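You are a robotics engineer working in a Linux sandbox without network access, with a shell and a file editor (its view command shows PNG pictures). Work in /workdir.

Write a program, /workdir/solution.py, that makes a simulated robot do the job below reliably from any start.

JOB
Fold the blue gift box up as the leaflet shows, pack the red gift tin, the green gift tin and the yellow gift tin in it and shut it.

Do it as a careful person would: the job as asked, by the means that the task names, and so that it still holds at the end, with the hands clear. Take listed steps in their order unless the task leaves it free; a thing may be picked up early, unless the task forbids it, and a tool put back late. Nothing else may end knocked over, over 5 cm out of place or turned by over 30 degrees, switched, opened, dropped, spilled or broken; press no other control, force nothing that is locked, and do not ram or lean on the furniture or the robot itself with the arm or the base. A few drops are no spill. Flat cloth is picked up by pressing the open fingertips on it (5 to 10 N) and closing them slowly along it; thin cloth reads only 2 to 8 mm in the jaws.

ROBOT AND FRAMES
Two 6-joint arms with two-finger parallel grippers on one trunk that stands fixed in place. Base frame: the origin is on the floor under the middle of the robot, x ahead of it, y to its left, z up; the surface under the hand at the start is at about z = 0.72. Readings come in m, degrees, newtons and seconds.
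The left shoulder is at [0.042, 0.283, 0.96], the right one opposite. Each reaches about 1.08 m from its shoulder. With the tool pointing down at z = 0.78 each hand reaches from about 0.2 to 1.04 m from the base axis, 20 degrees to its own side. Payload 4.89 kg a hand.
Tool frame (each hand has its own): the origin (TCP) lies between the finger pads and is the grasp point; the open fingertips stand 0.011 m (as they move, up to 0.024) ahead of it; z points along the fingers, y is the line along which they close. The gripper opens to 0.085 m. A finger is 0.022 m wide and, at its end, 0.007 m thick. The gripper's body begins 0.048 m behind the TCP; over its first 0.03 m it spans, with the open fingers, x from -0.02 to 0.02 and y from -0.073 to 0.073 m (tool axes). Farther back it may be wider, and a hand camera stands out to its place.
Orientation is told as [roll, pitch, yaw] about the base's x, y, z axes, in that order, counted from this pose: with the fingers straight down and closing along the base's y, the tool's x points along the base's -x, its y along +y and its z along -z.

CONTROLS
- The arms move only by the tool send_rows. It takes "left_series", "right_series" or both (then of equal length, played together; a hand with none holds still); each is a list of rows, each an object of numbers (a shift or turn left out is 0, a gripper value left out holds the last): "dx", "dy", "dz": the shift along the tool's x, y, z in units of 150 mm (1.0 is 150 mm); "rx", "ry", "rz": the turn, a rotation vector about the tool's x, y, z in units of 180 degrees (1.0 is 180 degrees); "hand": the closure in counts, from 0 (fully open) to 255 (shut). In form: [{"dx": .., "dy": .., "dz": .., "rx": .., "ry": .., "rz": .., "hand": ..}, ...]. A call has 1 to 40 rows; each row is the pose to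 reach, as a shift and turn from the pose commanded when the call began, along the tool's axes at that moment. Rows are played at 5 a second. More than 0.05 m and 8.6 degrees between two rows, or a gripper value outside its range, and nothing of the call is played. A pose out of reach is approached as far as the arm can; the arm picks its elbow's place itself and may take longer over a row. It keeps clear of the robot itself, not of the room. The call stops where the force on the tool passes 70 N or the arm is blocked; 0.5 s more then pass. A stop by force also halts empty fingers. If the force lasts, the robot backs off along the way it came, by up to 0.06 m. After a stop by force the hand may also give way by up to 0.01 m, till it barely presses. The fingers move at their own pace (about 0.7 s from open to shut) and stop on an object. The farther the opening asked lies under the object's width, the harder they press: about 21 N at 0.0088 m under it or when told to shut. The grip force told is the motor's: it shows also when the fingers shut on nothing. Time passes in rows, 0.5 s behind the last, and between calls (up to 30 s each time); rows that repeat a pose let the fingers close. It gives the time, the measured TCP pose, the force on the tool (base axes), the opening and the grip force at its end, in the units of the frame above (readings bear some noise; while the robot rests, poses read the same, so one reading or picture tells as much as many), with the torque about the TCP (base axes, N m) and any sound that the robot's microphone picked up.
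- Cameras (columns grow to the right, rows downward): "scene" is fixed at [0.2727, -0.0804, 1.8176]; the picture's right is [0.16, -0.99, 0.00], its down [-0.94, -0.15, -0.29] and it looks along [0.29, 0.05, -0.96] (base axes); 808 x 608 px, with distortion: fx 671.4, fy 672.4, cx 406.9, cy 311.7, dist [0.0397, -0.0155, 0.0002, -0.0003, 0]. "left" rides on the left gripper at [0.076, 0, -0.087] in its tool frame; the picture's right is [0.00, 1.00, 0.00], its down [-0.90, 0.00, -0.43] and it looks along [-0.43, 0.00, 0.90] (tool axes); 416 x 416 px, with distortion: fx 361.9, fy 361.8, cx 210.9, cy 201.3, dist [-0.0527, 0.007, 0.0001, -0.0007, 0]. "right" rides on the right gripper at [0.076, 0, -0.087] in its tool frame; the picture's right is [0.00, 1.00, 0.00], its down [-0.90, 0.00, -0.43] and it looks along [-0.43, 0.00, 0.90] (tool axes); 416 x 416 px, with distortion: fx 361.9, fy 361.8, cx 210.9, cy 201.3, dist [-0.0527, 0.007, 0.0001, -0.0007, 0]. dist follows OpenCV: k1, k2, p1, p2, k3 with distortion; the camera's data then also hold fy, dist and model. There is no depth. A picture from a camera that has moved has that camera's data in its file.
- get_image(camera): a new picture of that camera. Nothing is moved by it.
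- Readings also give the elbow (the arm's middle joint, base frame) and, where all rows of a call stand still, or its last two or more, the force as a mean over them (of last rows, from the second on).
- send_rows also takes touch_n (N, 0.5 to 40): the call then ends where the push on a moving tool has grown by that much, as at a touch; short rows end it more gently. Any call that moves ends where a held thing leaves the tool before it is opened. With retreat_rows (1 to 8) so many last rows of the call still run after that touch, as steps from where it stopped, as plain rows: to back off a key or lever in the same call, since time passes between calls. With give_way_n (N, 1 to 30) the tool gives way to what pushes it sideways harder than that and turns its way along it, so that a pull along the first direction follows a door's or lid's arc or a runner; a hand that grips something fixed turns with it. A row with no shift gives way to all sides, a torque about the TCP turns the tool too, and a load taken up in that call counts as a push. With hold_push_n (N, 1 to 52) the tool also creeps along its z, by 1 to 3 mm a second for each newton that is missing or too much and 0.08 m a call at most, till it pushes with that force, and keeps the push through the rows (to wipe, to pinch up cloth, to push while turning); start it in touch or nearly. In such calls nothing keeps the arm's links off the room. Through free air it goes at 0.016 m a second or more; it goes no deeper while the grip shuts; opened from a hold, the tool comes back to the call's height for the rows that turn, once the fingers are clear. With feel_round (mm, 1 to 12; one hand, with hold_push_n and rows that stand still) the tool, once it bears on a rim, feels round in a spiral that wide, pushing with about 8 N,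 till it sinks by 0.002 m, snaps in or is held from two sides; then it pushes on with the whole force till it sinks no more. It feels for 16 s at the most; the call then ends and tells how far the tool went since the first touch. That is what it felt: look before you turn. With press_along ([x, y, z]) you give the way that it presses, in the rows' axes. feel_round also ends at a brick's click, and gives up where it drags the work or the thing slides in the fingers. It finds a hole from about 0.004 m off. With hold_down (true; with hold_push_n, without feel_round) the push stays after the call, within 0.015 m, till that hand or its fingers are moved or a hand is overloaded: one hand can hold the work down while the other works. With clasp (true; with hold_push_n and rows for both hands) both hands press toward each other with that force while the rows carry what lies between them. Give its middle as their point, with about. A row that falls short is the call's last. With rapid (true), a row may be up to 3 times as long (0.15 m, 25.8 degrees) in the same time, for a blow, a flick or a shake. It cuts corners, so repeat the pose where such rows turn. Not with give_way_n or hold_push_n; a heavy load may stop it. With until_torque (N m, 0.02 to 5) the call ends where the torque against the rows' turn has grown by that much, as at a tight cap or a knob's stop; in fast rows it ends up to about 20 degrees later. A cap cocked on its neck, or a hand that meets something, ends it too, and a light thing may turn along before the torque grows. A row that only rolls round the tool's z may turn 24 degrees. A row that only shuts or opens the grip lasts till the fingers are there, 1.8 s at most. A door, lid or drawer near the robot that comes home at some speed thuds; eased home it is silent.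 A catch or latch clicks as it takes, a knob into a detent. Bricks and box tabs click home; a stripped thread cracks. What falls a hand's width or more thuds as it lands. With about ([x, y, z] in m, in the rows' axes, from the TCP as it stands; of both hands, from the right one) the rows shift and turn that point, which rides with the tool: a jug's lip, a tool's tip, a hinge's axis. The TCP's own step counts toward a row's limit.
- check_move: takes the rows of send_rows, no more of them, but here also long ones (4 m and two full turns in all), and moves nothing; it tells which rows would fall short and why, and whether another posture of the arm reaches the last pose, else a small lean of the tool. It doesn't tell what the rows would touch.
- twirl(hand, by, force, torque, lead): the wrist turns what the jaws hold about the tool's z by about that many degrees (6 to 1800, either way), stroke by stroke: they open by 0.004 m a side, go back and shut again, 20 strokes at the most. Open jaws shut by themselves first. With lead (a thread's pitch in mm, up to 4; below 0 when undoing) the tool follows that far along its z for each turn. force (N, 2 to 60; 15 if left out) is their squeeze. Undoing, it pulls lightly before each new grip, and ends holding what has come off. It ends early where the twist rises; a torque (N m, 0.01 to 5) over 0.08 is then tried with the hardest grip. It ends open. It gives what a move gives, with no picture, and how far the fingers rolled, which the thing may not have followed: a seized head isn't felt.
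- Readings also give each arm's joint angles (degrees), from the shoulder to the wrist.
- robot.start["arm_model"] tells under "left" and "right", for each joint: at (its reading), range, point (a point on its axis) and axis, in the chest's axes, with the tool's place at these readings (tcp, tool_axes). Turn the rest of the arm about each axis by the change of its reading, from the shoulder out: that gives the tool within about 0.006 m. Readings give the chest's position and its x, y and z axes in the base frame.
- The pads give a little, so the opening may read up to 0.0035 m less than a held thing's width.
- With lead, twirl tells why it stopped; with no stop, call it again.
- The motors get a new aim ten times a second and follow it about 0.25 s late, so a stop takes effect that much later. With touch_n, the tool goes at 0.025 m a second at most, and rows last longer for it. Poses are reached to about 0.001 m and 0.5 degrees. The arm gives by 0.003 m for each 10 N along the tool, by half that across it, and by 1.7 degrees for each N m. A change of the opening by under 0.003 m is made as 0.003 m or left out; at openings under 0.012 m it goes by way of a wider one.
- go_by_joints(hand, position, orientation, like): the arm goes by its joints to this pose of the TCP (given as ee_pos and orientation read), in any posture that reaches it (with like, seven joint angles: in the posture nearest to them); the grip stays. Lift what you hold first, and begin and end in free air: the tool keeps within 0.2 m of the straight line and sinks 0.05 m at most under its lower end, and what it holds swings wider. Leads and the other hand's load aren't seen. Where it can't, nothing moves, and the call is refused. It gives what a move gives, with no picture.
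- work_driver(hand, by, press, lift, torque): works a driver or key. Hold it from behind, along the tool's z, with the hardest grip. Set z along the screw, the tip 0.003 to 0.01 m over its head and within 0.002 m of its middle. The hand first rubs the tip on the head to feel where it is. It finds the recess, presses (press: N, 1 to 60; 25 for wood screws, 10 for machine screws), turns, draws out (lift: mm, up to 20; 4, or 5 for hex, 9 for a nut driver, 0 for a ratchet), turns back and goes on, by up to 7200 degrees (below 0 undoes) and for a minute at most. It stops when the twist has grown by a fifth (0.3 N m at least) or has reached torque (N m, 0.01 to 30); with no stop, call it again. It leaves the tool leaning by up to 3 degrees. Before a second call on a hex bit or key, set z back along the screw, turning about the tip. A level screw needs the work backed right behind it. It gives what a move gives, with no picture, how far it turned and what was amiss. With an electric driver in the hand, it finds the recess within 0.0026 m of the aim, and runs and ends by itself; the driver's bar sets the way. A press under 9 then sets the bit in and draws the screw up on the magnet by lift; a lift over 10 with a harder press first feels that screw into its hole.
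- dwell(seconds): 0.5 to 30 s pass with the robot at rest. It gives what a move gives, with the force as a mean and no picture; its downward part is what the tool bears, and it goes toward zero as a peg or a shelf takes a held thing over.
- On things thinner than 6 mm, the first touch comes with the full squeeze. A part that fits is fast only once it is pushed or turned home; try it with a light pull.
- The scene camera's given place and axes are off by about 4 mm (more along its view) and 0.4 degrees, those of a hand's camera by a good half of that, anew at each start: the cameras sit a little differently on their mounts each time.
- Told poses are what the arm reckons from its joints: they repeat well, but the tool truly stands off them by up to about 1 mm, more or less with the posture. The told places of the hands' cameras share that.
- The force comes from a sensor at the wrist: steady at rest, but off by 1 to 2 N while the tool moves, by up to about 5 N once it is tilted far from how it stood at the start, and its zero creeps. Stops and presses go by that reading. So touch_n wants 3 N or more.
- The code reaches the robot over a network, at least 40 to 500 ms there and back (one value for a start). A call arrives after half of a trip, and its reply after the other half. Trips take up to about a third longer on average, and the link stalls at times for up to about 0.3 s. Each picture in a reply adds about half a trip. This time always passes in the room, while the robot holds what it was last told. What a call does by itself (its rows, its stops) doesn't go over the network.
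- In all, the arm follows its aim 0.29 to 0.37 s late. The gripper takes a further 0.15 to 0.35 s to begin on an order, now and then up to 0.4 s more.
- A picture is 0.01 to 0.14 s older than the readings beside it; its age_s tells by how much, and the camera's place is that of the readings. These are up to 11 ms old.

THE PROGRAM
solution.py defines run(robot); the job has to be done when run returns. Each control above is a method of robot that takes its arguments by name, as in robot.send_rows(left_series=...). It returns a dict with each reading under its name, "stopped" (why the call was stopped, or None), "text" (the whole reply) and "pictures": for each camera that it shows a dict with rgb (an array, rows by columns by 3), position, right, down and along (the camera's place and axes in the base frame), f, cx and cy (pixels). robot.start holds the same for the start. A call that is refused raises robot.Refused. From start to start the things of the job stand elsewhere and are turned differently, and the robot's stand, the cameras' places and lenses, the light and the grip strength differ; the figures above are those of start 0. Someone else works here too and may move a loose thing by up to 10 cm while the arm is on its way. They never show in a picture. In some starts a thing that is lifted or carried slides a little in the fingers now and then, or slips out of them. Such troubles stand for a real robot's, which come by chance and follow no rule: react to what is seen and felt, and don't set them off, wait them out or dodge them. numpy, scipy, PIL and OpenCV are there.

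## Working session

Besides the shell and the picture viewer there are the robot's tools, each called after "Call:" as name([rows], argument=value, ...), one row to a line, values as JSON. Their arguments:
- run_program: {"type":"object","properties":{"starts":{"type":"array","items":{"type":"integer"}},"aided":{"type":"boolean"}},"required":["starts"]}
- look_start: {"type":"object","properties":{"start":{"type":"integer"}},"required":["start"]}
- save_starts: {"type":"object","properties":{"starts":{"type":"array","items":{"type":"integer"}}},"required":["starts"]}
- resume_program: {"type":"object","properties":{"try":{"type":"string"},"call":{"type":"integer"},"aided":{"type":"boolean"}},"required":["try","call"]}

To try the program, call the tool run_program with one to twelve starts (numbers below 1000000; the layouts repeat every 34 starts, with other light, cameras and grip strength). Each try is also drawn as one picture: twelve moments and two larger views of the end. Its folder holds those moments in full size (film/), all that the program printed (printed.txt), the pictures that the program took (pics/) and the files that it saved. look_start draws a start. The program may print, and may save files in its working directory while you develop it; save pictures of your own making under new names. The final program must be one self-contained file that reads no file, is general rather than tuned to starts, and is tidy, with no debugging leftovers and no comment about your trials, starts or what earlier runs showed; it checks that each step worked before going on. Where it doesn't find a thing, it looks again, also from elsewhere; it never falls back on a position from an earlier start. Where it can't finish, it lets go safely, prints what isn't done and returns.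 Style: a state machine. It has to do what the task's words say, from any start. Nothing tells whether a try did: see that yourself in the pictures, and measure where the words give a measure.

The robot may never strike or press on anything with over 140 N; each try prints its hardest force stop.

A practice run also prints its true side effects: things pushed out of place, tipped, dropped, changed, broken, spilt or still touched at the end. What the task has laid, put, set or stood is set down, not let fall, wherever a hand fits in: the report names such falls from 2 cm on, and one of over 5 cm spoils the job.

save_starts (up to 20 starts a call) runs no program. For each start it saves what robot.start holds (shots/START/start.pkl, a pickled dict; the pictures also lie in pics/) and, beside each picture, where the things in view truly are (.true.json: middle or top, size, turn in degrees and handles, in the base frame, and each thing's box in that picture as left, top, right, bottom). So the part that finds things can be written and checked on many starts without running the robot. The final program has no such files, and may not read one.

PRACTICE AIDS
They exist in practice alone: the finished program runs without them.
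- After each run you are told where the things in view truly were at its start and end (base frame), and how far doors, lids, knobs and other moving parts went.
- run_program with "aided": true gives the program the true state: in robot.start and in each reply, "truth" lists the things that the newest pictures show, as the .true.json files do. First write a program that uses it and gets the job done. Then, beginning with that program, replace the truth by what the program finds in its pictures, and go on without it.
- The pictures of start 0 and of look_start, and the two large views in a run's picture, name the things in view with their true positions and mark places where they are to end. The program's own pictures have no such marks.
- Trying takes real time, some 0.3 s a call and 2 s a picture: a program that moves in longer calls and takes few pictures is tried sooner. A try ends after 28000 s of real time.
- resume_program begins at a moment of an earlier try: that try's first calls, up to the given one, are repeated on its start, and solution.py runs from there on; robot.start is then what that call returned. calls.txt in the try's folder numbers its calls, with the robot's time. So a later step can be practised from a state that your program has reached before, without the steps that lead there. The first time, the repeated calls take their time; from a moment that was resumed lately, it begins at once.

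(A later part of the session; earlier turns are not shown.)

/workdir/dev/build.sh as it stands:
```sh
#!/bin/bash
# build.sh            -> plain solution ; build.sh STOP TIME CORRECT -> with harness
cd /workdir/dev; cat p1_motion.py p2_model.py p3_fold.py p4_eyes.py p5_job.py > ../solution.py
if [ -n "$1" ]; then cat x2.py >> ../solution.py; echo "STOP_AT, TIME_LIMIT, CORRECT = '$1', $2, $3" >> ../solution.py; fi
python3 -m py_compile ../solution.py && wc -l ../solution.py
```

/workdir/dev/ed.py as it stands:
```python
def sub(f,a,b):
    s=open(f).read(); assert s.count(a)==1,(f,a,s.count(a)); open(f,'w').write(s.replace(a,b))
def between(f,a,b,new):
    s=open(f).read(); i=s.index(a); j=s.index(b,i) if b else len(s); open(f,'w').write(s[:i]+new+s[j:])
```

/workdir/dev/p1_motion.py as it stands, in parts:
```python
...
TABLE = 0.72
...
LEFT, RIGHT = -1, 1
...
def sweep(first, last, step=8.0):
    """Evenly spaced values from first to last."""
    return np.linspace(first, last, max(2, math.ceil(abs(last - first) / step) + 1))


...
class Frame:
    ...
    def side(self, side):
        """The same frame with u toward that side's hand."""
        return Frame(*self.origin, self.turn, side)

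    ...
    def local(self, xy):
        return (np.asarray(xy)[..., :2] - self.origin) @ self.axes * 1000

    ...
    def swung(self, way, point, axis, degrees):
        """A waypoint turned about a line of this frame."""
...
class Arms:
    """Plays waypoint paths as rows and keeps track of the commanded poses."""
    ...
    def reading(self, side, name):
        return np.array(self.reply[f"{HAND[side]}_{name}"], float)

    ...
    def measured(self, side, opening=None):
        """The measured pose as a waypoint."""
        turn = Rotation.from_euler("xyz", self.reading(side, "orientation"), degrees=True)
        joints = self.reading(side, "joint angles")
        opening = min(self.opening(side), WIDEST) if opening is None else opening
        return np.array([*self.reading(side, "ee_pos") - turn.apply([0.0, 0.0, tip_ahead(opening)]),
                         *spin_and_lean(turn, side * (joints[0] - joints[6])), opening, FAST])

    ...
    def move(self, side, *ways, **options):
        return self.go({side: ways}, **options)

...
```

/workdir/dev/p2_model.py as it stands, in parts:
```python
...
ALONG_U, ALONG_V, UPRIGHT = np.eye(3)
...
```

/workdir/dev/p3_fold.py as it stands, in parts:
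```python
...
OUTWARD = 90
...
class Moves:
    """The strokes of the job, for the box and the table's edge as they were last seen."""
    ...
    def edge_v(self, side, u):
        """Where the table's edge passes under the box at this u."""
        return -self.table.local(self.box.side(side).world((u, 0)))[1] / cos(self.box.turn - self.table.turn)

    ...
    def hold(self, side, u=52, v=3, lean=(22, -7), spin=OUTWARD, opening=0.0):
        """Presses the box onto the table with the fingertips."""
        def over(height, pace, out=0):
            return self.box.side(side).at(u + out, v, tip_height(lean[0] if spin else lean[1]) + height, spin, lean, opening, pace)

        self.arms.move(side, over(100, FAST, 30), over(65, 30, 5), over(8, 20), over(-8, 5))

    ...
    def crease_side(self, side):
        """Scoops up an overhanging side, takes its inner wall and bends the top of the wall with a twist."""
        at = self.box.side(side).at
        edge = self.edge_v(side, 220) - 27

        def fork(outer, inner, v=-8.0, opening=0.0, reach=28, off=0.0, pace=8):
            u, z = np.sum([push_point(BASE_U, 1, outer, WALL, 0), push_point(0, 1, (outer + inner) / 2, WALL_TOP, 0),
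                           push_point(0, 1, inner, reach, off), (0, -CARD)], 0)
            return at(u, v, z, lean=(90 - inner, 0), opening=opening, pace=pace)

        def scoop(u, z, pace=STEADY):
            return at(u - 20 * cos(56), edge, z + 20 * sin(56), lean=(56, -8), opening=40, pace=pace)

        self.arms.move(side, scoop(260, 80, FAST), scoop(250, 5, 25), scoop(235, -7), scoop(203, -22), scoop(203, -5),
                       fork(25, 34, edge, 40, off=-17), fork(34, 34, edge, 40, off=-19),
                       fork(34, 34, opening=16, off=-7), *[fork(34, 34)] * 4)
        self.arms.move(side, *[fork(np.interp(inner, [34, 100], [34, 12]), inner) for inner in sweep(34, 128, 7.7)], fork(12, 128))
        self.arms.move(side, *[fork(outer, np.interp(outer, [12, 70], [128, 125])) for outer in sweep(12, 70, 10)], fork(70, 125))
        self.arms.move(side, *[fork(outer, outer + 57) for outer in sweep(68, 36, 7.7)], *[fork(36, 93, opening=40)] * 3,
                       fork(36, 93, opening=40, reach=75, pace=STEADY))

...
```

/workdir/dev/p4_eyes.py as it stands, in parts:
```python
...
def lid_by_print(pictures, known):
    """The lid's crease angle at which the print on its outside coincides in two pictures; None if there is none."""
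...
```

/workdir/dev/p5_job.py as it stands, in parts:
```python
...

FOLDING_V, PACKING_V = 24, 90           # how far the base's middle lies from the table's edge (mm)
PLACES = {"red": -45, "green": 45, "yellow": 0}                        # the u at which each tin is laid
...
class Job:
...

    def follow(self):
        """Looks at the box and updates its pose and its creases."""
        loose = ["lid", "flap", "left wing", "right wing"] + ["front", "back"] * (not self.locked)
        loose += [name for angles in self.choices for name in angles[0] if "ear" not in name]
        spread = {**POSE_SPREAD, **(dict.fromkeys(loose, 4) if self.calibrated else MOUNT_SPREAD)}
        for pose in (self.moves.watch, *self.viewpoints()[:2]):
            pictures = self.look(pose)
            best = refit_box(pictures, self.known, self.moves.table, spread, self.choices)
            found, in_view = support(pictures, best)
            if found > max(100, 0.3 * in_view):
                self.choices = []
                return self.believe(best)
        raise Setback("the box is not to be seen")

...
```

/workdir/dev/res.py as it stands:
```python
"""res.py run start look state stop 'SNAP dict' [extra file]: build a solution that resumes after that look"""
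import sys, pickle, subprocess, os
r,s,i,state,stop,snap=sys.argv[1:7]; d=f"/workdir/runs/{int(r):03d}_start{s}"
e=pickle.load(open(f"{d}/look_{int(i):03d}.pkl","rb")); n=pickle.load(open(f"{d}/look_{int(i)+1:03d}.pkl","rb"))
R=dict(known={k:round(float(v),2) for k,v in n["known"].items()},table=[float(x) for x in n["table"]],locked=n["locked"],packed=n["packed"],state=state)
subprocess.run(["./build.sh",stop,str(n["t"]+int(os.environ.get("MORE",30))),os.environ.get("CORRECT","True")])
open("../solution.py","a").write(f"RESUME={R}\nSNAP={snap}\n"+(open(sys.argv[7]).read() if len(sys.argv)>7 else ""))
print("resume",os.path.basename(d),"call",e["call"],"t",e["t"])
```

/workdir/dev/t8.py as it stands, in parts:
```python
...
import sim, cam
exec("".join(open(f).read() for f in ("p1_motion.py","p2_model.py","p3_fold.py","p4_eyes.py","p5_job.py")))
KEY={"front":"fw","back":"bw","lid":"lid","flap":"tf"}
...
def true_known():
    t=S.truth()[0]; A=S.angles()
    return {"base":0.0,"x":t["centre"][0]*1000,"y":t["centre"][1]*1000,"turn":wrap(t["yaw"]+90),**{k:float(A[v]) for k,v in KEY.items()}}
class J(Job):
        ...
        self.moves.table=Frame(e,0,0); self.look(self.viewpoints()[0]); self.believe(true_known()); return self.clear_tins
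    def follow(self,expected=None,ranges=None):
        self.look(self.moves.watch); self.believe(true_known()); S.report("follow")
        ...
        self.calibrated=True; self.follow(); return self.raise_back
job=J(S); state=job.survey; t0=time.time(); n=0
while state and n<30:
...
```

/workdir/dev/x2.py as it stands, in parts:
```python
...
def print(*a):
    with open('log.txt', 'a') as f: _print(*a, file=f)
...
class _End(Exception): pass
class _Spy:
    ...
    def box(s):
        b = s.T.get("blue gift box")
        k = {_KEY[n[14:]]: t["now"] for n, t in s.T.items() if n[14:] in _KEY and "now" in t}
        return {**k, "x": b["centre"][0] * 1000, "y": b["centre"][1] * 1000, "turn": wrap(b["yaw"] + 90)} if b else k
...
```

View /workdir/v/a.png

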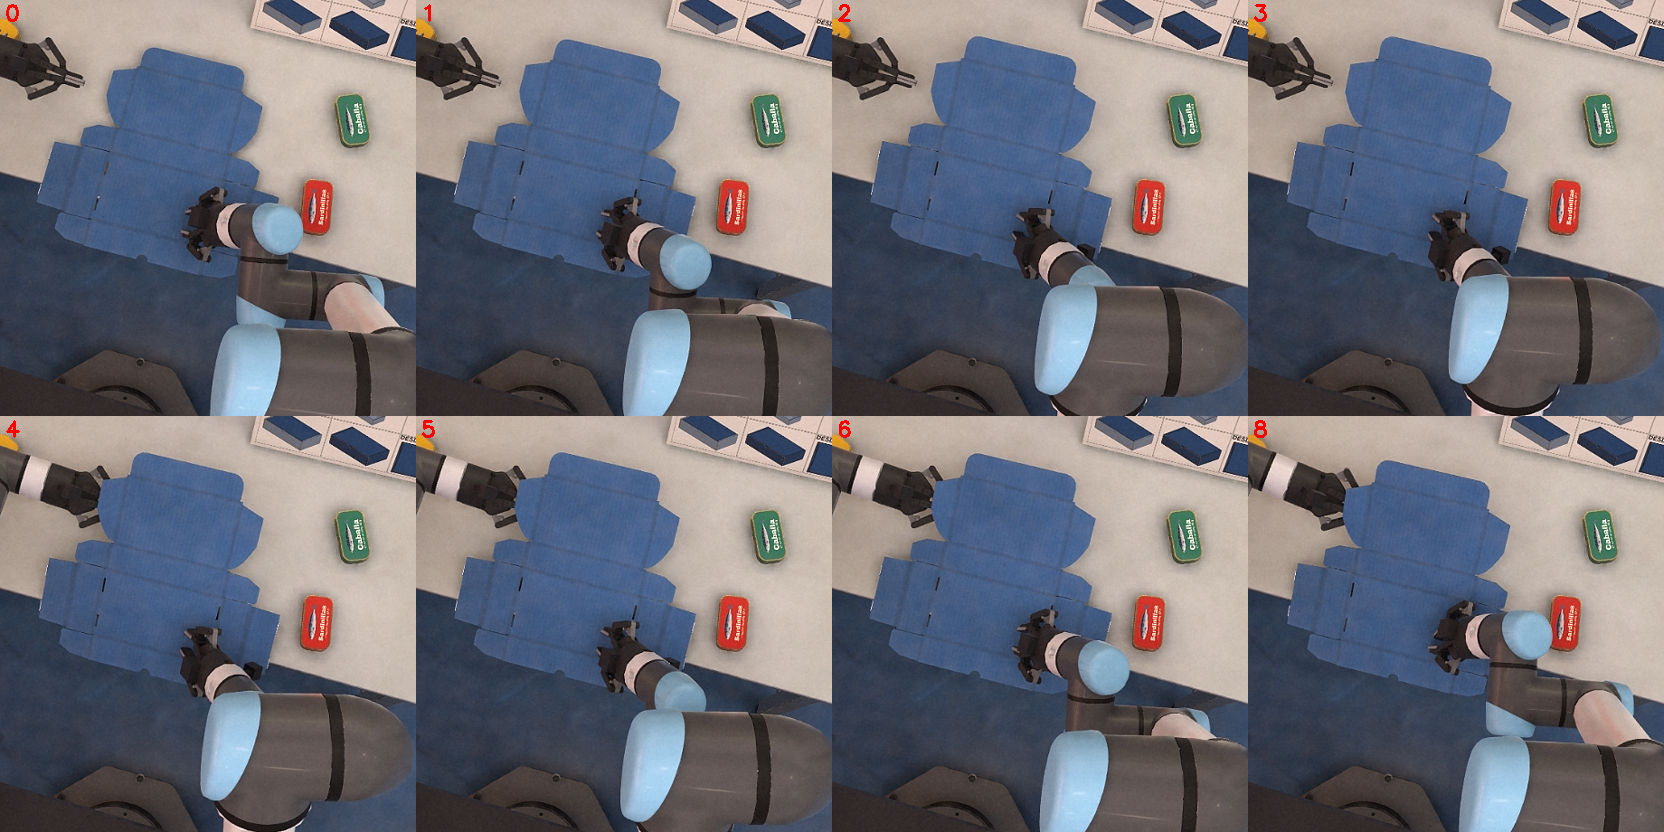

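```bash
cd /workdir/dev; cat > xa.py <<'E'
_old_rb = Moves.raise_back
def _rb(self):
    arms, behind = self.arms, self.behind_lid
    edge = self.edge_v(RIGHT, 65)
    def rep(tag):
        m = arms.measured(RIGHT, 36); w = arms.way[RIGHT]
        print(tag, "way", self.box.local(w).round(1), round((w[2] - TABLE) * 1000, 1), w[3:6].round(1), "meas", self.box.local(m).round(1), round((m[2] - TABLE) * 1000, 1), m[3:6].round(1), arms.reading(RIGHT, "force").round(), arms.reading(RIGHT, "torque").round(2))
    send = arms.robot.send_rows
    self.hold(RIGHT, 65, edge - 3, (30, 0), OUTWARD, 36); rep("held")
    flat = arms.way[RIGHT]
    rock = [self.box.side(RIGHT).swung(flat, (0, edge, 0), ALONG_U, angle) for angle in sweep(0, 30, 4)]
    start = behind(34, 30, 100)
    arms.go({RIGHT: [flat, *rock], LEFT: [start + [0, 0, 0.08, 0, 0, 0, 0, 15], start]}); rep("rocked")
    arms.move(LEFT, behind(34, 25))
    go = Arms.go
    def spy(s, *a, **k): rep("before go"); return go(s, *a, **k)
    Arms.go = spy
    arms.move(RIGHT, *rock[::-1]); Arms.go = go; rep("back")
    arms.move(RIGHT, flat, flat); rep("again")
    raise _End("x")
Moves.raise_back = _rb
E
MORE=10 python3 res.py 28 95 8 raise_back fold_back '{}' xa.py
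```

```text
1474 ../solution.py
resume 028_start95 call 36 t 64.2
```

Call:
resume_program(try="028_start95", call=36, aided=true)

```text
start 95: the program ran to its end; ended at 89 s after 13 calls; force stops 0; side effects: tin gift is still touched; tin gift left dust is still touched; picture: runs/033_start95/film.png
truly, at the start (base frame, m): blue gift box middle [0.73, 0.091, 0.721], turned -82.0 degrees; red gift tin middle [0.593, -0.29, 0.731], turned 8.0 degrees; blue gift box inside top [0.734, 0.091, 0.722], turned -82.0 degrees; green gift tin middle [0.778, -0.318, 0.731], turned 23.0 degrees; yellow gift tin middle [0.745, 0.358, 0.731], turned 154.0 degrees; blue gift box left wall top middle [0.706, 0.259, 0.721], turned to 0.0 degrees (shut 90.0, open 0.0); blue gift box left outer wall middle [0.71, 0.231, 0.721], turned to 0.0 degrees (shut 90.0, open 0.0); blue gift box left inner wall middle [0.702, 0.287, 0.721], turned to 0.0 degrees (shut 90.0, open 0.0); blue gift box left front ear middle [0.62, 0.219, 0.721], turned to -0.0 degrees (shut 90.0, open 0.0); blue gift box left back ear middle [0.799, 0.245, 0.721], turned to 0.0 degrees (shut 90.0, open 0.0); blue gift box front wall middle [0.639, 0.078, 0.721], turned to 0.0 degrees (shut 90.0, open 0.0); blue gift box back wall middle [0.821, 0.104, 0.721], turned to -0.0 degrees (shut 90.0, open 0.0); blue gift box left lid wing middle [0.896, 0.243, 0.721], turned to 0.0 degrees (shut 90.0, open 0.0); blue gift box lid middle [0.911, 0.117, 0.721], turned to 0.0 degrees (shut 90.0, open 0.0); blue gift box right outer wall middle [0.75, -0.05, 0.721], turned to 0.0 degrees (shut 90.0, open 0.0); blue gift box right front ear middle [0.66, -0.063, 0.721], turned to -0.0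 degrees (shut 90.0, open 0.0)
truly, at the end (base frame, m): blue gift box middle [0.528, 0.004, 0.723], turned -89.0 degrees; red gift tin middle [0.593, -0.29, 0.731], turned 8.0 degrees; blue gift box inside top [0.532, 0.004, 0.725], turned -89.0 degrees; green gift tin middle [0.778, -0.318, 0.731], turned 23.0 degrees; yellow gift tin middle [0.745, 0.406, 0.731], turned 154.0 degrees; blue gift box left lid wing middle [0.685, 0.133, 0.803], turned to 20.6 degrees (shut 90.0, open 0.0); blue gift box right outer wall middle [0.531, -0.138, 0.724], turned to 0.1 degrees (shut 90.0, open 0.0); blue gift box right front ear middle [0.441, -0.141, 0.716], turned to 0.0 degrees (shut 90.0, open 0.0); blue gift box right wall top middle [0.532, -0.167, 0.724], turned to 0.2 degrees (shut 90.0, open 0.0); blue gift box left back ear middle [0.611, 0.148, 0.741], turned to 0.0 degrees (shut 90.0, open 0.0); blue gift box front wall middle [0.436, 0.002, 0.716], turned to 0.0 degrees (shut 90.0, open 0.0); blue gift box lid middle [0.689, 0.008, 0.795], turned to 6.0 degrees (shut 90.0, open 0.0); blue gift box right inner wall middle [0.532, -0.194, 0.724], turned to -0.0 degrees (shut 90.0, open 0.0); blue gift box right back ear middle [0.618, -0.137, 0.742], turned to 0.0 degrees (shut 90.0, open 0.0); blue gift box back wall middle [0.616, 0.006, 0.742], turned to 26.7 degrees (shut 90.0, open 0.0); blue gift box tuck flap middle [0.759, 0.009, 0.849], turned to -0.0 degrees (shut 90.0, open 0.0)
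truly, parts that move: blue gift box left wall top turns from 90 (shut) to 0 (open) degrees: 0 at the start, 0 to 0.1 on the way, 0.1 at the end; blue gift box left outer wall turns from 90 (shut) to 0 (open) degrees: 0 at the start, 0 to 0 on the way, 0 at the end; blue gift box left inner wall turns from 90 (shut) to 0 (open) degrees: 0 at the start, 0 to 0 on the way, -0 at the end; blue gift box left front ear turns from 90 (shut) to 0 (open) degrees: -0 at the start, -0 to -0 on the way, 0 at the end; blue gift box left back ear turns from 90 (shut) to 0 (open) degrees: 0 at the start, 0 to 0 on the way, 0 at the end; blue gift box front wall turns from 90 (shut) to 0 (open) degrees: 0 at the start, 0 to 0 on the way, 0 at the end; blue gift box back wall turns from 90 (shut) to 0 (open) degrees: -0 at the start, -1 to 26.7 on the way, 26.7 at the end; blue gift box left lid wing turns from 90 (shut) to 0 (open) degrees: 0 at the start, 0 to 20.6 on the way, 20.6 at the end
raise_back []
```

```bash
cd /workdir/dev; cut -c1-190 ../runs/033_start95/log.txt
```

```text
> raise_back #0 t=0 F=0
  L0 follow 1s sup 465/718 err 0.0 -1.1 0.4 | x=528 y=4
held way [ 65.  -31.9] -0.9 [ 91.4   0.7 -30. ] meas [ 65.3 -31.6] 6.5 [ 91.5   0.5 -30.4] [-3. -0. 22.] [ 0.27 -0.09 -0.12]
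    #6 _rb t=78 stopped in row 7 (right hand): the held thing left the tool
rocked way [ 65. -31.] -2.3 [ 99.6 -26.3 -32. ] meas [ 65.  -34.4] 5.4 [ 99.6 -26.6 -32.3] [-14.  -2.  21.] [ 0.32 -0.35 -0.24]
before go way [ 65. -31.] -2.3 [ 99.6 -26.3 -32. ] meas [ 65.  -34.5] 5.3 [ 99.7 -26.5 -32.3] [-14.  -3.  21.] [ 0.27 -0.31 -0.22]
back way [ 65.  -31.9] -0.9 [ 91.4   0.7 -30. ] meas [ 64.3 -27.6] 6.3 [ 91.9   0.  -30.5] [ 2.  2. 18.] [ 0.26 -0.72 -0.17]
again way [ 65.  -31.9] -0.9 [ 91.4   0.7 -30. ] meas [ 64.3 -27.7] 6.2 [ 91.9  -0.1 -30.5] [ 2.  2. 18.] [ 0.22 -0.71 -0.15]
END x 89.2
cpu 1
```

```bash
cd /workdir/dev; python3 - <<'E'
from ed import *
sub('p3_fold.py','''self.hold(RIGHT, 65, edge - 3, (30, 0), OUTWARD, 36)''','''self.hold(RIGHT, 65, edge + 7, (30, 0), OUTWARD, 60)''')
sub('t8.py','''def follow(self,expected=None,ranges=None):''','''def follow(self):''')
sub('t8.py','''job=J(S);''','''def lid_by_print(p,k): return true_known()["lid"]+1
job=J(S);''')
sub('t8.py','n<30','n<40')
E
export OMP_NUM_THREADS=1; (timeout 500 python3 t8.py 17 > /tmp/a17.txt 2>&1 &) ; timeout 500 python3 t8.py 24 > /tmp/a24.txt 2>&1; sleep 5; cut -c1-210 /tmp/a17.txt | tail -60; echo; grep -E "TROUBLE|Error|^end|touch" /tmp/a24.txt | cut -c1-250 | tail
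```

```text
edge 0.4 box [0.621, 0.07, 0.721] 6.0 {'red': (0.573, -0.383, -55.0), 'green': (0.687, -0.215, 40.0), 'yellow': (0.502, 0.418, -43.0)}
>> survey 2s
>> clear_tins 3s
[ 20s] x=621 y=70 yaw=-84 lock= | r:pad>green=43.6
>> clear_tins 20s
>> slide 20s
[follow 34s] x=425 y=1 yaw=-90 | l:pad>low=21.1 r:pad>row=21.4
>> calibrate 34s
[follow 45s]  | 
>> raise_back 45s
[follow 75s] bw=40 lid=-2 llw=11 | l:linkp>llw=1.0 l:couplerp>llw=1.9 l:back>llw=1.0 l:back>lid=0.9 l:pad>lid=1.5
   near {'room': (27, 'right:w2', 'bar', 55.1)}
>> raise_back 75s
>> fold_back 75s
[follow 104s] bw=86 lid=0 lbe=-44 rbe=-45 x=421 yaw=-89 | r:pad>row=19.7 l:couplerp>llw=1.0 l:back>llw=1.0 l:elbowp>llw=0.7 l:back>lid=1.0 l:pad>lid=4.3 l:pad>bw=42.8
>> fold_front 104s
[follow 135s] fw=84 lfe=-43 rfe=-43 rbe=-44 | l:pad>fw=43.7
   near {'room': (0, 'left:palm', 'bar', 113.8), 'arms': (37, 'left:couplerp', 'right:couplerp', 123.4)}
>> fold_ears 135s
[follow 196s] bw=85 lfe=77 rfe=77 lbe=76 rbe=76 | l:elbowp>lfe=11.3 l:pad>lfe=0.6 l:back>lfe=0.4 l:back>lbe=0.4 l:pad>lbe=0.7 r:elbown>rfe=11.1 r:back>rfe=0.5 r:pad>rfe=0.7 r:back>rbe=0.6 r:pad>rbe=0.7
>> fold_ears 196s
>> fold_side 196s
[follow 260s] fw=85 bw=86 rfe=89 rbe=89 row=90 rwt=90 riw=90 x=484 y=3 lock=r | r:pad>riw=87.4 r:back>rfe=2.4 r:pad>rwt=9.1 r:pad>row=23.6 l:pad>lfe=12.0 l:pad>lbe=12.8 l:couplerp>llw=0.8 r:palm>rwt=45.8
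   near {'table': (0, 'right:linkn', 'table', 203.7), 'arms': (36, 'left:w3', 'right:w3', 214.9)}
   joints right [[-37, -32, 108, 113, 33, -54], [39, 53, 157, 233, 120, 43]]
>> fold_side 260s
[follow 261s]  | 
>> fold_side 261s
>> slide 261s
[follow 272s] bw=85 x=425 y=0 yaw=-90 | 
>> fold_side 272s
[follow 330s] fw=86 bw=86 lfe=89 lbe=89 low=90 lwt=90 liw=90 x=484 lock=lr | l:pad>liw=61.4 l:back>lfe=1.8 l:pad>lwt=8.3 l:pad>low=25.1 l:palm>lwt=45.1
   near {'table': (13, 'left:couplerp', 'table', 279.6), 'arms': (36, 'left:w3', 'right:w3', 290.2)}
   joints left [[-37, -32, 108, 112, 33, -53], [39, 53, 158, 233, 120, 45]]
>> fold_side 330s
[follow 331s]  | 
>> pack 331s
[follow 354s]  | r:pad>red=43.6
>> pack 354s
>> pack 354s
[follow 375s] fw=85 | r:pad>green=43.6
>> pack 375s
>> pack 375s
[follow 407s]  | l:pad>yellow=43.6
>> pack 407s
>> fold_wings 407s
[follow 448s] bw=85 llw=89 rlw=90 x=482 | r:pad>tf=63.3 l:pad>llw=2.7 l:pad>tf=53.8 r:back>rlw=0.8 r:pad>rlw=2.8
>> fold_wings 448s
>> fold_flap 448s
[follow 475s] bw=86 lid=-36 tf=70 x=483 | r:pad>tf=52.0
>> fold_flap 475s
>> shut 475s
[ 511s] bw=88 lid=94 tf=85 x=481 yaw=-89 | r:palm>tf=2.1 r:pad>lid=9.9 l:couplerp>bw=2.4 r:pad>tf=4.0
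end {'name': 'blue gift box', 'centre': [np.float64(0.4813), np.float64(-0.0004), np.float64(0.7208)], 'yaw': -89.1, 'tilt': 0.0} [('red gift tin', array([-73.,   3.])), ('green gift tin', array([74.,  4.])), (

end {'name': 'blue gift box', 'centre': [np.float64(0.6815), np.float64(-0.0005), np.float64(0.7208)], 'yaw': -89.1, 'tilt': 0.0} [('red gift tin', array([-73.,   3.])), ('green gift tin', array([74.,  4.])), ('yellow gift tin', array([0., 2.]))] 69.
```

```bash
cd /workdir/dev; python3 - <<'E'
from ed import *
sub('p3_fold.py','self.edge_v(side, 220) - 27','self.edge_v(side, 220) - 30')
sub('p5_job.py','FOLDING_V, PACKING_V = 24, 90','FOLDING_V, PACKING_V = 22, 90')
E
./build.sh none 1200 False; cat t9.py; timeout 300 python3 t9.py 2>&1 | tail -5
```

```text
1474 ../solution.py
import cam, sys, os, json
os.makedirs("/tmp/t9",exist_ok=True); st=int(sys.argv[1]); s=cam.start(st); T=list(cam.truth(st).values()); os.chdir("/tmp/t9")
exec(open("/workdir/solution.py").read())
class R:
    class Refused(Exception): pass
    start={**s,"truth":T}; t=0
    def send_rows(s_,**k): s_.t+=4; return {**s_.start,"text":"","stopped":None,"time":s_.t,"left_width":.054,"right_width":.054}
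    def get_image(s_,camera): return {**s_.start,"time":s_.t}
TIME_LIMIT=60
run(R())
Traceback (most recent call last):
  File "/workdir/dev/t9.py", line 2, in <module>
    os.makedirs("/tmp/t9",exist_ok=True); st=int(sys.argv[1]); s=cam.start(st); T=list(cam.truth(st).values()); os.chdir("/tmp/t9")
                                                 ~~~~~~~~^^^
IndexError: list index out of range
```

```bash
cd /workdir/dev; rm -rf /tmp/t9; timeout 300 python3 t9.py 3 2>&1 | tail -5; cut -c1-150 /tmp/t9/log.txt | head -20; python3 -m pyflakes ../solution.py 2>&1 | head
```

```text
clear_tins []
> survey #0 t=0 F=0
  L1 survey 4s sup 431/503 err -1.1 0.4 -0.3 | x=753 y=46 turn=-101
  table [0.499 0.   ] 0.0
> clear_tins #5 t=4 F=0
  L1 red ([0.806, -0.318, 0.731], -173.0, 0) err (-3.3, 0.1, -0.4) False
  L2 red ([0.806, -0.318, 0.731], -173.0, 0) err (-3.3, 0.1, -0.4) False
> clear_tins #19 t=44 F=0
  L3 red ([0.806, -0.318, 0.731], -173.0, 0) err (-3.3, 0.1, -0.4) False
  L4 red ([0.806, -0.318, 0.731], -173.0, 0) err (-3.3, 0.1, -0.4) False
END time 64
cpu 6
python3.13: No module named pyflakes
```

Call:
run_program(starts=[102,105,109,114,115,116,119,125,126,128,132,134], aided=true)

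```text
start 102: the program ran to its end; ended at 730 s after 247 calls; force stops 0; side effects: none; picture: runs/034_start102/film.png
truly, at the start (base frame, m): blue gift box middle [0.613, -0.055, 0.721], turned -76.0 degrees; red gift tin middle [0.566, -0.266, 0.733], turned -50.0 degrees; blue gift box inside top [0.616, -0.055, 0.722], turned -76.0 degrees; green gift tin middle [0.736, -0.374, 0.731], turned 156.0 degrees; yellow gift tin middle [0.708, 0.373, 0.731], turned 127.0 degrees; blue gift box left inner wall middle [0.566, 0.137, 0.721], turned to -0.0 degrees (shut 90.0, open 0.0); blue gift box left wall top middle [0.572, 0.11, 0.721], turned to -0.0 degrees (shut 90.0, open 0.0); blue gift box left back ear middle [0.667, 0.105, 0.721], turned to 0.0 degrees (shut 90.0, open 0.0); blue gift box left outer wall middle [0.579, 0.082, 0.721], turned to -0.0 degrees (shut 90.0, open 0.0); blue gift box left front ear middle [0.491, 0.062, 0.721], turned to 0.0 degrees (shut 90.0, open 0.0); blue gift box left lid wing middle [0.763, 0.112, 0.721], turned to 0.0 degrees (shut 90.0, open 0.0); blue gift box right front ear middle [0.558, -0.216, 0.721], turned to -0.0 degrees (shut 90.0, open 0.0); blue gift box right inner wall middle [0.66, -0.248, 0.721], turned to 0.0 degrees (shut 90.0, open 0.0); blue gift box right wall top middle [0.653, -0.221, 0.721], turned to 0.0 degrees (shut 90.0, open 0.0); blue gift box back wall middle [0.702, -0.034, 0.721], turned to -0.0 degrees (shut 90.0, open 0.0); blue gift box right outer wall middle [0.646, -0.193, 0.721], turned to -0.0 degrees (shut 90.0, open 0.0)
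truly, at the end (base frame, m): blue gift box left wall top middle [0.547, 0.114, 0.773], turned to 94.2 degrees (shut 90.0, open 0.0); blue gift box right wall top middle [0.545, -0.113, 0.773], turned to 89.5 degrees (shut 90.0, open 0.0); blue gift box left front ear middle [0.51, 0.115, 0.746], turned to 89.6 degrees (shut 90.0, open 0.0); blue gift box right front ear middle [0.508, -0.113, 0.746], turned to 89.6 degrees (shut 90.0, open 0.0); blue gift box left lid wing middle [0.544, 0.108, 0.751], turned to 89.5 degrees (shut 90.0, open 0.0); blue gift box right lid wing middle [0.542, -0.106, 0.751], turned to 91.0 degrees (shut 90.0, open 0.0); blue gift box left outer wall middle [0.547, 0.117, 0.747], turned to 89.5 degrees (shut 90.0, open 0.0); blue gift box right outer wall middle [0.545, -0.115, 0.747], turned to 89.5 degrees (shut 90.0, open 0.0); blue gift box right inner wall middle [0.545, -0.11, 0.747], turned to 89.7 degrees (shut 90.0, open 0.0); blue gift box left inner wall middle [0.547, 0.112, 0.747], turned to 85.0 degrees (shut 90.0, open 0.0); blue gift box lid middle [0.546, 0.001, 0.771], turned to 90.7 degrees (shut 90.0, open 0.0); blue gift box front wall middle [0.48, 0.001, 0.747], turned to 89.2 degrees (shut 90.0, open 0.0); blue gift box tuck flap middle [0.482, 0.001, 0.746], turned to 88.8 degrees (shut 90.0, open 0.0); blue gift box back wall middle [0.611, 0.0, 0.747], turned to 91.1 degrees (shut 90.0, open 0.0)
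truly, parts that move: blue gift box left inner wall turns from 90 (shut) to 0 (open) degrees: -0 at the start, -1.2 to 124.7 on the way, 85 at the end; blue gift box left wall top turns from 90 (shut) to 0 (open) degrees: -0 at the start, -0 to 95.2 on the way, 94.2 at the end; blue gift box left back ear turns from 90 (shut) to 0 (open) degrees: 0 at the start, -25.1 to 150.8 on the way, 89.6 at the end; blue gift box left outer wall turns from 90 (shut) to 0 (open) degrees: -0 at the start, -0 to 90.5 on the way, 89.5 at the end; blue gift box left front ear turns from 90 (shut) to 0 (open) degrees: 0 at the start, -72.1 to 140.8 on the way, 89.6 at the end; blue gift box left lid wing turns from 90 (shut) to 0 (open) degrees: 0 at the start, 0 to 169.6 on the way, 89.5 at the end; blue gift box right front ear turns from 90 (shut) to 0 (open) degrees: -0 at the start, -72.1 to 151.7 on the way, 89.6 at the end; blue gift box right inner wall turns from 90 (shut) to 0 (open) degrees: 0 at the start, 0 to 139 on the way, 89.7 at the end
shut ['red', 'green', 'yellow']

start 105: the program ran to its end; ended at 705 s after 271 calls; force stops 0; side effects: none; picture: runs/034_start105/film.png
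truly, at the start (base frame, m): blue gift box middle [0.753, 0.046, 0.721], turned 169.0 degrees; red gift tin middle [0.806, -0.318, 0.731], turned -173.0 degrees; blue gift box inside top [0.752, 0.042, 0.722], turned 169.0 degrees; green gift tin middle [0.604, -0.279, 0.731], turned 17.0 degrees; yellow gift tin middle [0.829, 0.396, 0.731], turned -27.0 degrees; blue gift box tuck flap middle [0.701, -0.22, 0.721], turned to 0.0 degrees (shut 90.0, open 0.0); blue gift box right lid wing middle [0.593, -0.112, 0.721], turned to 0.0 degrees (shut 90.0, open 0.0); blue gift box lid middle [0.718, -0.133, 0.721], turned to 0.0 degrees (shut 90.0, open 0.0); blue gift box right front ear middle [0.63, 0.162, 0.721], turned to -0.0 degrees (shut 90.0, open 0.0); blue gift box right back ear middle [0.596, -0.015, 0.721], turned to 0.0 degrees (shut 90.0, open 0.0); blue gift box right inner wall middle [0.559, 0.084, 0.721], turned to 0.0 degrees (shut 90.0, open 0.0); blue gift box right wall top middle [0.586, 0.079, 0.721], turned to 0.0 degrees (shut 90.0, open 0.0); blue gift box right outer wall middle [0.614, 0.073, 0.721], turned to 0.0 degrees (shut 90.0, open 0.0); blue gift box back wall middle [0.735, -0.044, 0.721], turned to -0.0 degrees (shut 90.0, open 0.0); blue gift box front wall middle [0.771, 0.136, 0.721], turned to 0.0 degrees (shut 90.0, open 0.0); blue gift box left lid wing middle [0.842, -0.161, 0.721], turned to 0.0 degrees (shut 90.0, open 0.0)
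truly, at the end (base frame, m): blue gift box left wall top middle [0.604, 0.113, 0.773], turned to 95.1 degrees (shut 90.0, open 0.0); blue gift box right wall top middle [0.601, -0.114, 0.773], turned to 88.1 degrees (shut 90.0, open 0.0); blue gift box left front ear middle [0.567, 0.114, 0.746], turned to 89.6 degrees (shut 90.0, open 0.0); blue gift box left lid wing middle [0.601, 0.108, 0.751], turned to 88.8 degrees (shut 90.0, open 0.0); blue gift box right lid wing middle [0.598, -0.108, 0.751], turned to 89.8 degrees (shut 90.0, open 0.0); blue gift box left outer wall middle [0.604, 0.116, 0.747], turned to 89.5 degrees (shut 90.0, open 0.0); blue gift box right outer wall middle [0.601, -0.116, 0.747], turned to 89.5 degrees (shut 90.0, open 0.0); blue gift box right inner wall middle [0.601, -0.111, 0.748], turned to 91.1 degrees (shut 90.0, open 0.0); blue gift box left inner wall middle [0.604, 0.11, 0.747], turned to 84.1 degrees (shut 90.0, open 0.0); blue gift box lid middle [0.602, 0.0, 0.771], turned to 90.5 degrees (shut 90.0, open 0.0); blue gift box front wall middle [0.536, 0.0, 0.747], turned to 89.2 degrees (shut 90.0, open 0.0); blue gift box tuck flap middle [0.538, 0.0, 0.746], turned to 89.0 degrees (shut 90.0, open 0.0); blue gift box back wall middle [0.668, -0.001, 0.747], turned to 91.3 degrees (shut 90.0, open 0.0)
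truly, parts that move: blue gift box tuck flap turns from 90 (shut) to 0 (open) degrees: 0 at the start, 0 to 137.7 on the way, 89 at the end; blue gift box right lid wing turns from 90 (shut) to 0 (open) degrees: 0 at the start, -0.8 to 171.6 on the way, 89.8 at the end; blue gift box lid turns from 90 (shut) to 0 (open) degrees: 0 at the start, -75 to 90.5 on the way, 90.5 at the end; blue gift box right front ear turns from 90 (shut) to 0 (open) degrees: -0 at the start, -70.8 to 152 on the way, 89.6 at the end; blue gift box right back ear turns from 90 (shut) to 0 (open) degrees: 0 at the start, -23.4 to 139.3 on the way, 89.6 at the end; blue gift box right inner wall turns from 90 (shut) to 0 (open) degrees: 0 at the start, -0.3 to 134.9 on the way, 91.1 at the end; blue gift box right wall top turns from 90 (shut) to 0 (open) degrees: 0 at the start, 0 to 96 on the way, 88.1 at the end; blue gift box right outer wall turns from 90 (shut) to 0 (open) degrees: 0 at the start, -0.1 to 91.6 on the way, 89.5 at the end
shut ['red', 'green', 'yellow']

start 109: the program ran to its end; ended at 750 s after 265 calls; force stops 0; side effects: none; picture: runs/034_start109/film.png
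truly, at the start (base frame, m): blue gift box middle [0.609, -0.163, 0.721], turned -94.0 degrees; red gift tin middle [0.648, -0.416, 0.732], turned 116.0 degrees; blue gift box inside top [0.613, -0.164, 0.722], turned -94.0 degrees; green gift tin middle [0.819, -0.331, 0.733], turned 54.0 degrees; yellow gift tin middle [0.862, 0.238, 0.731], turned 88.0 degrees; blue gift box left inner wall middle [0.624, 0.034, 0.721], turned to -0.0 degrees (shut 90.0, open 0.0); blue gift box left wall top middle [0.622, 0.006, 0.721], turned to -0.0 degrees (shut 90.0, open 0.0); blue gift box left outer wall middle [0.62, -0.022, 0.721], turned to 0.0 degrees (shut 90.0, open 0.0); blue gift box left back ear middle [0.71, -0.028, 0.721], turned to 0.0 degrees (shut 90.0, open 0.0); blue gift box right inner wall middle [0.593, -0.361, 0.721], turned to -0.0 degrees (shut 90.0, open 0.0); blue gift box left front ear middle [0.529, -0.014, 0.721], turned to -0.0 degrees (shut 90.0, open 0.0); blue gift box right wall top middle [0.595, -0.333, 0.721], turned to -0.0 degrees (shut 90.0, open 0.0); blue gift box right back ear middle [0.688, -0.313, 0.721], turned to -0.0 degrees (shut 90.0, open 0.0); blue gift box right outer wall middle [0.598, -0.305, 0.721], turned to -0.0 degrees (shut 90.0, open 0.0); blue gift box left lid wing middle [0.804, -0.051, 0.721], turned to 0.0 degrees (shut 90.0, open 0.0); blue gift box right lid wing middle [0.784, -0.304, 0.721], turned to -0.0 degrees (shut 90.0, open 0.0)
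truly, at the end (base frame, m): blue gift box right wall top middle [0.603, -0.114, 0.773], turned to 89.2 degrees (shut 90.0, open 0.0); blue gift box left wall top middle [0.604, 0.113, 0.773], turned to 93.5 degrees (shut 90.0, open 0.0); blue gift box right lid wing middle [0.6, -0.108, 0.751], turned to 90.5 degrees (shut 90.0, open 0.0); blue gift box left lid wing middle [0.601, 0.107, 0.751], turned to 89.5 degrees (shut 90.0, open 0.0); blue gift box right outer wall middle [0.603, -0.117, 0.747], turned to 89.5 degrees (shut 90.0, open 0.0); blue gift box left outer wall middle [0.604, 0.115, 0.747], turned to 89.5 degrees (shut 90.0, open 0.0); blue gift box right inner wall middle [0.603, -0.111, 0.748], turned to 90.0 degrees (shut 90.0, open 0.0); blue gift box left inner wall middle [0.604, 0.11, 0.747], turned to 85.7 degrees (shut 90.0, open 0.0); blue gift box lid middle [0.603, -0.001, 0.771], turned to 90.7 degrees (shut 90.0, open 0.0); blue gift box front wall middle [0.537, 0.0, 0.747], turned to 89.3 degrees (shut 90.0, open 0.0); blue gift box tuck flap middle [0.539, 0.0, 0.746], turned to 88.9 degrees (shut 90.0, open 0.0); blue gift box back wall middle [0.669, -0.001, 0.747], turned to 91.1 degrees (shut 90.0, open 0.0)
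truly, parts that move: blue gift box left inner wall turns from 90 (shut) to 0 (open) degrees: -0 at the start, -0.8 to 106.4 on the way, 85.7 at the end; blue gift box left wall top turns from 90 (shut) to 0 (open) degrees: -0 at the start, -0 to 94.8 on the way, 93.5 at the end; blue gift box left outer wall turns from 90 (shut) to 0 (open) degrees: 0 at the start, 0 to 90.5 on the way, 89.5 at the end; blue gift box left back ear turns from 90 (shut) to 0 (open) degrees: 0 at the start, -23.1 to 150.5 on the way, 89.6 at the end; blue gift box right inner wall turns from 90 (shut) to 0 (open) degrees: -0 at the start, -0.4 to 134.7 on the way, 90 at the end; blue gift box left front ear turns from 90 (shut) to 0 (open) degrees: -0 at the start, -71.7 to 141.1 on the way, 89.6 at the end; blue gift box right wall top turns from 90 (shut) to 0 (open) degrees: -0 at the start, -0 to 95.1 on the way, 89.2 at the end; blue gift box right back ear turns from 90 (shut) to 0 (open) degrees: -0 at the start, -23.8 to 136.2 on the way, 89.6 at the end
shut ['red', 'green', 'yellow']

start 114: the program ran to its end; ended at 673 s after 248 calls; force stops 0; side effects: none; picture: runs/034_start114/film.png
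truly, at the start (base frame, m): blue gift box middle [0.61, 0.091, 0.721], turned -62.0 degrees; red gift tin middle [0.553, -0.319, 0.731], turned 20.0 degrees; blue gift box inside top [0.613, 0.093, 0.722], turned -62.0 degrees; green gift tin middle [0.762, -0.266, 0.731], turned 68.0 degrees; yellow gift tin middle [0.574, 0.365, 0.731], turned -45.0 degrees; blue gift box left lid wing middle [0.715, 0.29, 0.721], turned to 0.0 degrees (shut 90.0, open 0.0); blue gift box left back ear middle [0.623, 0.26, 0.721], turned to 0.0 degrees (shut 90.0, open 0.0); blue gift box right front ear middle [0.596, -0.077, 0.721], turned to -0.0 degrees (shut 90.0, open 0.0); blue gift box left inner wall middle [0.517, 0.266, 0.721], turned to 0.0 degrees (shut 90.0, open 0.0); blue gift box left wall top middle [0.53, 0.242, 0.721], turned to 0.0 degrees (shut 90.0, open 0.0); blue gift box left outer wall middle [0.543, 0.217, 0.721], turned to 0.0 degrees (shut 90.0, open 0.0); blue gift box right inner wall middle [0.702, -0.084, 0.721], turned to 0.0 degrees (shut 90.0, open 0.0); blue gift box right wall top middle [0.689, -0.059, 0.721], turned to 0.0 degrees (shut 90.0, open 0.0); blue gift box lid middle [0.771, 0.177, 0.721], turned to 0.0 degrees (shut 90.0, open 0.0); blue gift box right outer wall middle [0.676, -0.034, 0.721], turned to 0.0 degrees (shut 90.0, open 0.0); blue gift box back wall middle [0.691, 0.134, 0.721], turned to -0.0 degrees (shut 90.0, open 0.0)
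truly, at the end (base frame, m): blue gift box right wall top middle [0.547, -0.114, 0.773], turned to 79.6 degrees (shut 90.0, open 0.0); blue gift box left wall top middle [0.547, 0.114, 0.773], turned to 95.5 degrees (shut 90.0, open 0.0); blue gift box right lid wing middle [0.545, -0.108, 0.751], turned to 89.4 degrees (shut 90.0, open 0.0); blue gift box left lid wing middle [0.544, 0.108, 0.751], turned to 88.8 degrees (shut 90.0, open 0.0); blue gift box right outer wall middle [0.547, -0.116, 0.747], turned to 89.6 degrees (shut 90.0, open 0.0); blue gift box right inner wall middle [0.547, -0.111, 0.748], turned to 99.5 degrees (shut 90.0, open 0.0); blue gift box left outer wall middle [0.547, 0.116, 0.747], turned to 89.5 degrees (shut 90.0, open 0.0); blue gift box left inner wall middle [0.547, 0.111, 0.747], turned to 83.7 degrees (shut 90.0, open 0.0); blue gift box lid middle [0.547, 0.0, 0.771], turned to 90.6 degrees (shut 90.0, open 0.0); blue gift box front wall middle [0.481, 0.0, 0.747], turned to 89.2 degrees (shut 90.0, open 0.0); blue gift box tuck flap middle [0.483, 0.0, 0.746], turned to 89.0 degrees (shut 90.0, open 0.0); blue gift box back wall middle [0.613, 0.0, 0.747], turned to 91.2 degrees (shut 90.0, open 0.0)
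truly, parts that move: blue gift box left lid wing turns from 90 (shut) to 0 (open) degrees: 0 at the start, 0 to 168.2 on the way, 88.8 at the end; blue gift box left back ear turns from 90 (shut) to 0 (open) degrees: 0 at the start, -23 to 137 on the way, 89.6 at the end; blue gift box right front ear turns from 90 (shut) to 0 (open) degrees: -0 at the start, -71.6 to 139.8 on the way, 89.6 at the end; blue gift box left inner wall turns from 90 (shut) to 0 (open) degrees: 0 at the start, -6.2 to 109.7 on the way, 83.7 at the end; blue gift box left wall top turns from 90 (shut) to 0 (open) degrees: 0 at the start, 0 to 96.7 on the way, 95.5 at the end; blue gift box left outer wall turns from 90 (shut) to 0 (open) degrees: 0 at the start, 0 to 90 on the way, 89.5 at the end; blue gift box right inner wall turns from 90 (shut) to 0 (open) degrees: 0 at the start, -0.2 to 125.6 on the way, 99.5 at the end; blue gift box right wall top turns from 90 (shut) to 0 (open) degrees: 0 at the start, 0 to 95.4 on the way, 79.6 at the end
shut ['red', 'green', 'yellow']

start 115: the program ran to its end; ended at 730 s after 253 calls; force stops 0; side effects: none; picture: runs/034_start115/film.png
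truly, at the start (base frame, m): blue gift box middle [0.732, 0.013, 0.721], turned -172.0 degrees; red gift tin middle [0.645, -0.352, 0.731], turned 59.0 degrees; blue gift box inside top [0.733, 0.009, 0.722], turned -172.0 degrees; green gift tin middle [0.865, -0.357, 0.731], turned 138.0 degrees; yellow gift tin middle [0.809, 0.311, 0.731], turned 13.0 degrees; blue gift box tuck flap middle [0.772, -0.255, 0.721], turned to 0.0 degrees (shut 90.0, open 0.0); blue gift box right lid wing middle [0.634, -0.19, 0.721], turned to 0.0 degrees (shut 90.0, open 0.0); blue gift box lid middle [0.759, -0.168, 0.721], turned to 0.0 degrees (shut 90.0, open 0.0); blue gift box right front ear middle [0.578, 0.082, 0.721], turned to -0.0 degrees (shut 90.0, open 0.0); blue gift box front wall middle [0.719, 0.104, 0.721], turned to 0.0 degrees (shut 90.0, open 0.0); blue gift box left lid wing middle [0.885, -0.152, 0.721], turned to 0.0 degrees (shut 90.0, open 0.0); blue gift box right back ear middle [0.604, -0.097, 0.721], turned to 0.0 degrees (shut 90.0, open 0.0); blue gift box back wall middle [0.746, -0.078, 0.721], turned to -0.0 degrees (shut 90.0, open 0.0); blue gift box right outer wall middle [0.592, -0.008, 0.721], turned to 0.0 degrees (shut 90.0, open 0.0); blue gift box right wall top middle [0.564, -0.012, 0.721], turned to -0.0 degrees (shut 90.0, open 0.0); blue gift box left front ear middle [0.86, 0.124, 0.721], turned to -0.0 degrees (shut 90.0, open 0.0)
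truly, at the end (base frame, m): blue gift box left wall top middle [0.65, 0.114, 0.773], turned to 95.1 degrees (shut 90.0, open 0.0); blue gift box right wall top middle [0.649, -0.113, 0.773], turned to 92.1 degrees (shut 90.0, open 0.0); blue gift box left front ear middle [0.613, 0.114, 0.746], turned to 89.6 degrees (shut 90.0, open 0.0); blue gift box left lid wing middle [0.648, 0.108, 0.751], turned to 88.8 degrees (shut 90.0, open 0.0); blue gift box right lid wing middle [0.647, -0.107, 0.751], turned to 90.5 degrees (shut 90.0, open 0.0); blue gift box left outer wall middle [0.65, 0.117, 0.747], turned to 89.5 degrees (shut 90.0, open 0.0); blue gift box right outer wall middle [0.649, -0.116, 0.747], turned to 89.5 degrees (shut 90.0, open 0.0); blue gift box left inner wall middle [0.65, 0.111, 0.747], turned to 84.0 degrees (shut 90.0, open 0.0); blue gift box right inner wall middle [0.649, -0.11, 0.747], turned to 87.1 degrees (shut 90.0, open 0.0); blue gift box lid middle [0.65, 0.001, 0.771], turned to 90.7 degrees (shut 90.0, open 0.0); blue gift box front wall middle [0.584, 0.001, 0.747], turned to 89.3 degrees (shut 90.0, open 0.0); blue gift box tuck flap middle [0.586, 0.001, 0.746], turned to 88.9 degrees (shut 90.0, open 0.0); blue gift box back wall middle [0.715, 0.0, 0.747], turned to 91.1 degrees (shut 90.0, open 0.0)
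truly, parts that move: blue gift box tuck flap turns from 90 (shut) to 0 (open) degrees: 0 at the start, 0 to 138 on the way, 88.9 at the end; blue gift box right lid wing turns from 90 (shut) to 0 (open) degrees: 0 at the start, 0 to 172 on the way, 90.5 at the end; blue gift box lid turns from 90 (shut) to 0 (open) degrees: 0 at the start, -75.6 to 91 on the way, 90.7 at the end; blue gift box right front ear turns from 90 (shut) to 0 (open) degrees: -0 at the start, -68 to 152.2 on the way, 89.6 at the end; blue gift box front wall turns from 90 (shut) to 0 (open) degrees: 0 at the start, 0 to 161.9 on the way, 89.3 at the end; blue gift box left lid wing turns from 90 (shut) to 0 (open) degrees: 0 at the start, 0 to 168.2 on the way, 88.8 at the end; blue gift box right back ear turns from 90 (shut) to 0 (open) degrees: 0 at the start, -23.5 to 137.8 on the way, 89.6 at the end; blue gift box back wall turns from 90 (shut) to 0 (open) degrees: -0 at the start, -1.1 to 153.6 on the way, 91.1 at the end
shut ['red', 'green', 'yellow']

start 116: the program ran to its end; ended at 755 s after 265 calls; force stops 1, the hardest at 70 N; side effects: none; picture: runs/034_start116/film.png
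truly, at the start (base frame, m): blue gift box middle [0.663, -0.043, 0.721], turned -90.0 degrees; red gift tin middle [0.602, -0.263, 0.733], turned 112.0 degrees; blue gift box inside top [0.667, -0.043, 0.722], turned -90.0 degrees; green gift tin middle [0.786, -0.287, 0.731], turned -166.0 degrees; yellow gift tin middle [0.637, 0.415, 0.731], turned 34.0 degrees; blue gift box left inner wall middle [0.664, 0.155, 0.721], turned to -0.0 degrees (shut 90.0, open 0.0); blue gift box left wall top middle [0.664, 0.127, 0.721], turned to -0.0 degrees (shut 90.0, open 0.0); blue gift box left front ear middle [0.573, 0.1, 0.721], turned to 0.0 degrees (shut 90.0, open 0.0); blue gift box left outer wall middle [0.663, 0.099, 0.721], turned to -0.0 degrees (shut 90.0, open 0.0); blue gift box right front ear middle [0.571, -0.185, 0.721], turned to -0.0 degrees (shut 90.0, open 0.0); blue gift box right inner wall middle [0.662, -0.241, 0.721], turned to -0.0 degrees (shut 90.0, open 0.0); blue gift box right wall top middle [0.662, -0.213, 0.721], turned to -0.0 degrees (shut 90.0, open 0.0); blue gift box right outer wall middle [0.662, -0.185, 0.721], turned to -0.0 degrees (shut 90.0, open 0.0); blue gift box left back ear middle [0.754, 0.099, 0.721], turned to 0.0 degrees (shut 90.0, open 0.0); blue gift box right back ear middle [0.752, -0.186, 0.721], turned to 0.0 degrees (shut 90.0, open 0.0); blue gift box front wall middle [0.571, -0.042, 0.721], turned to 0.0 degrees (shut 90.0, open 0.0)
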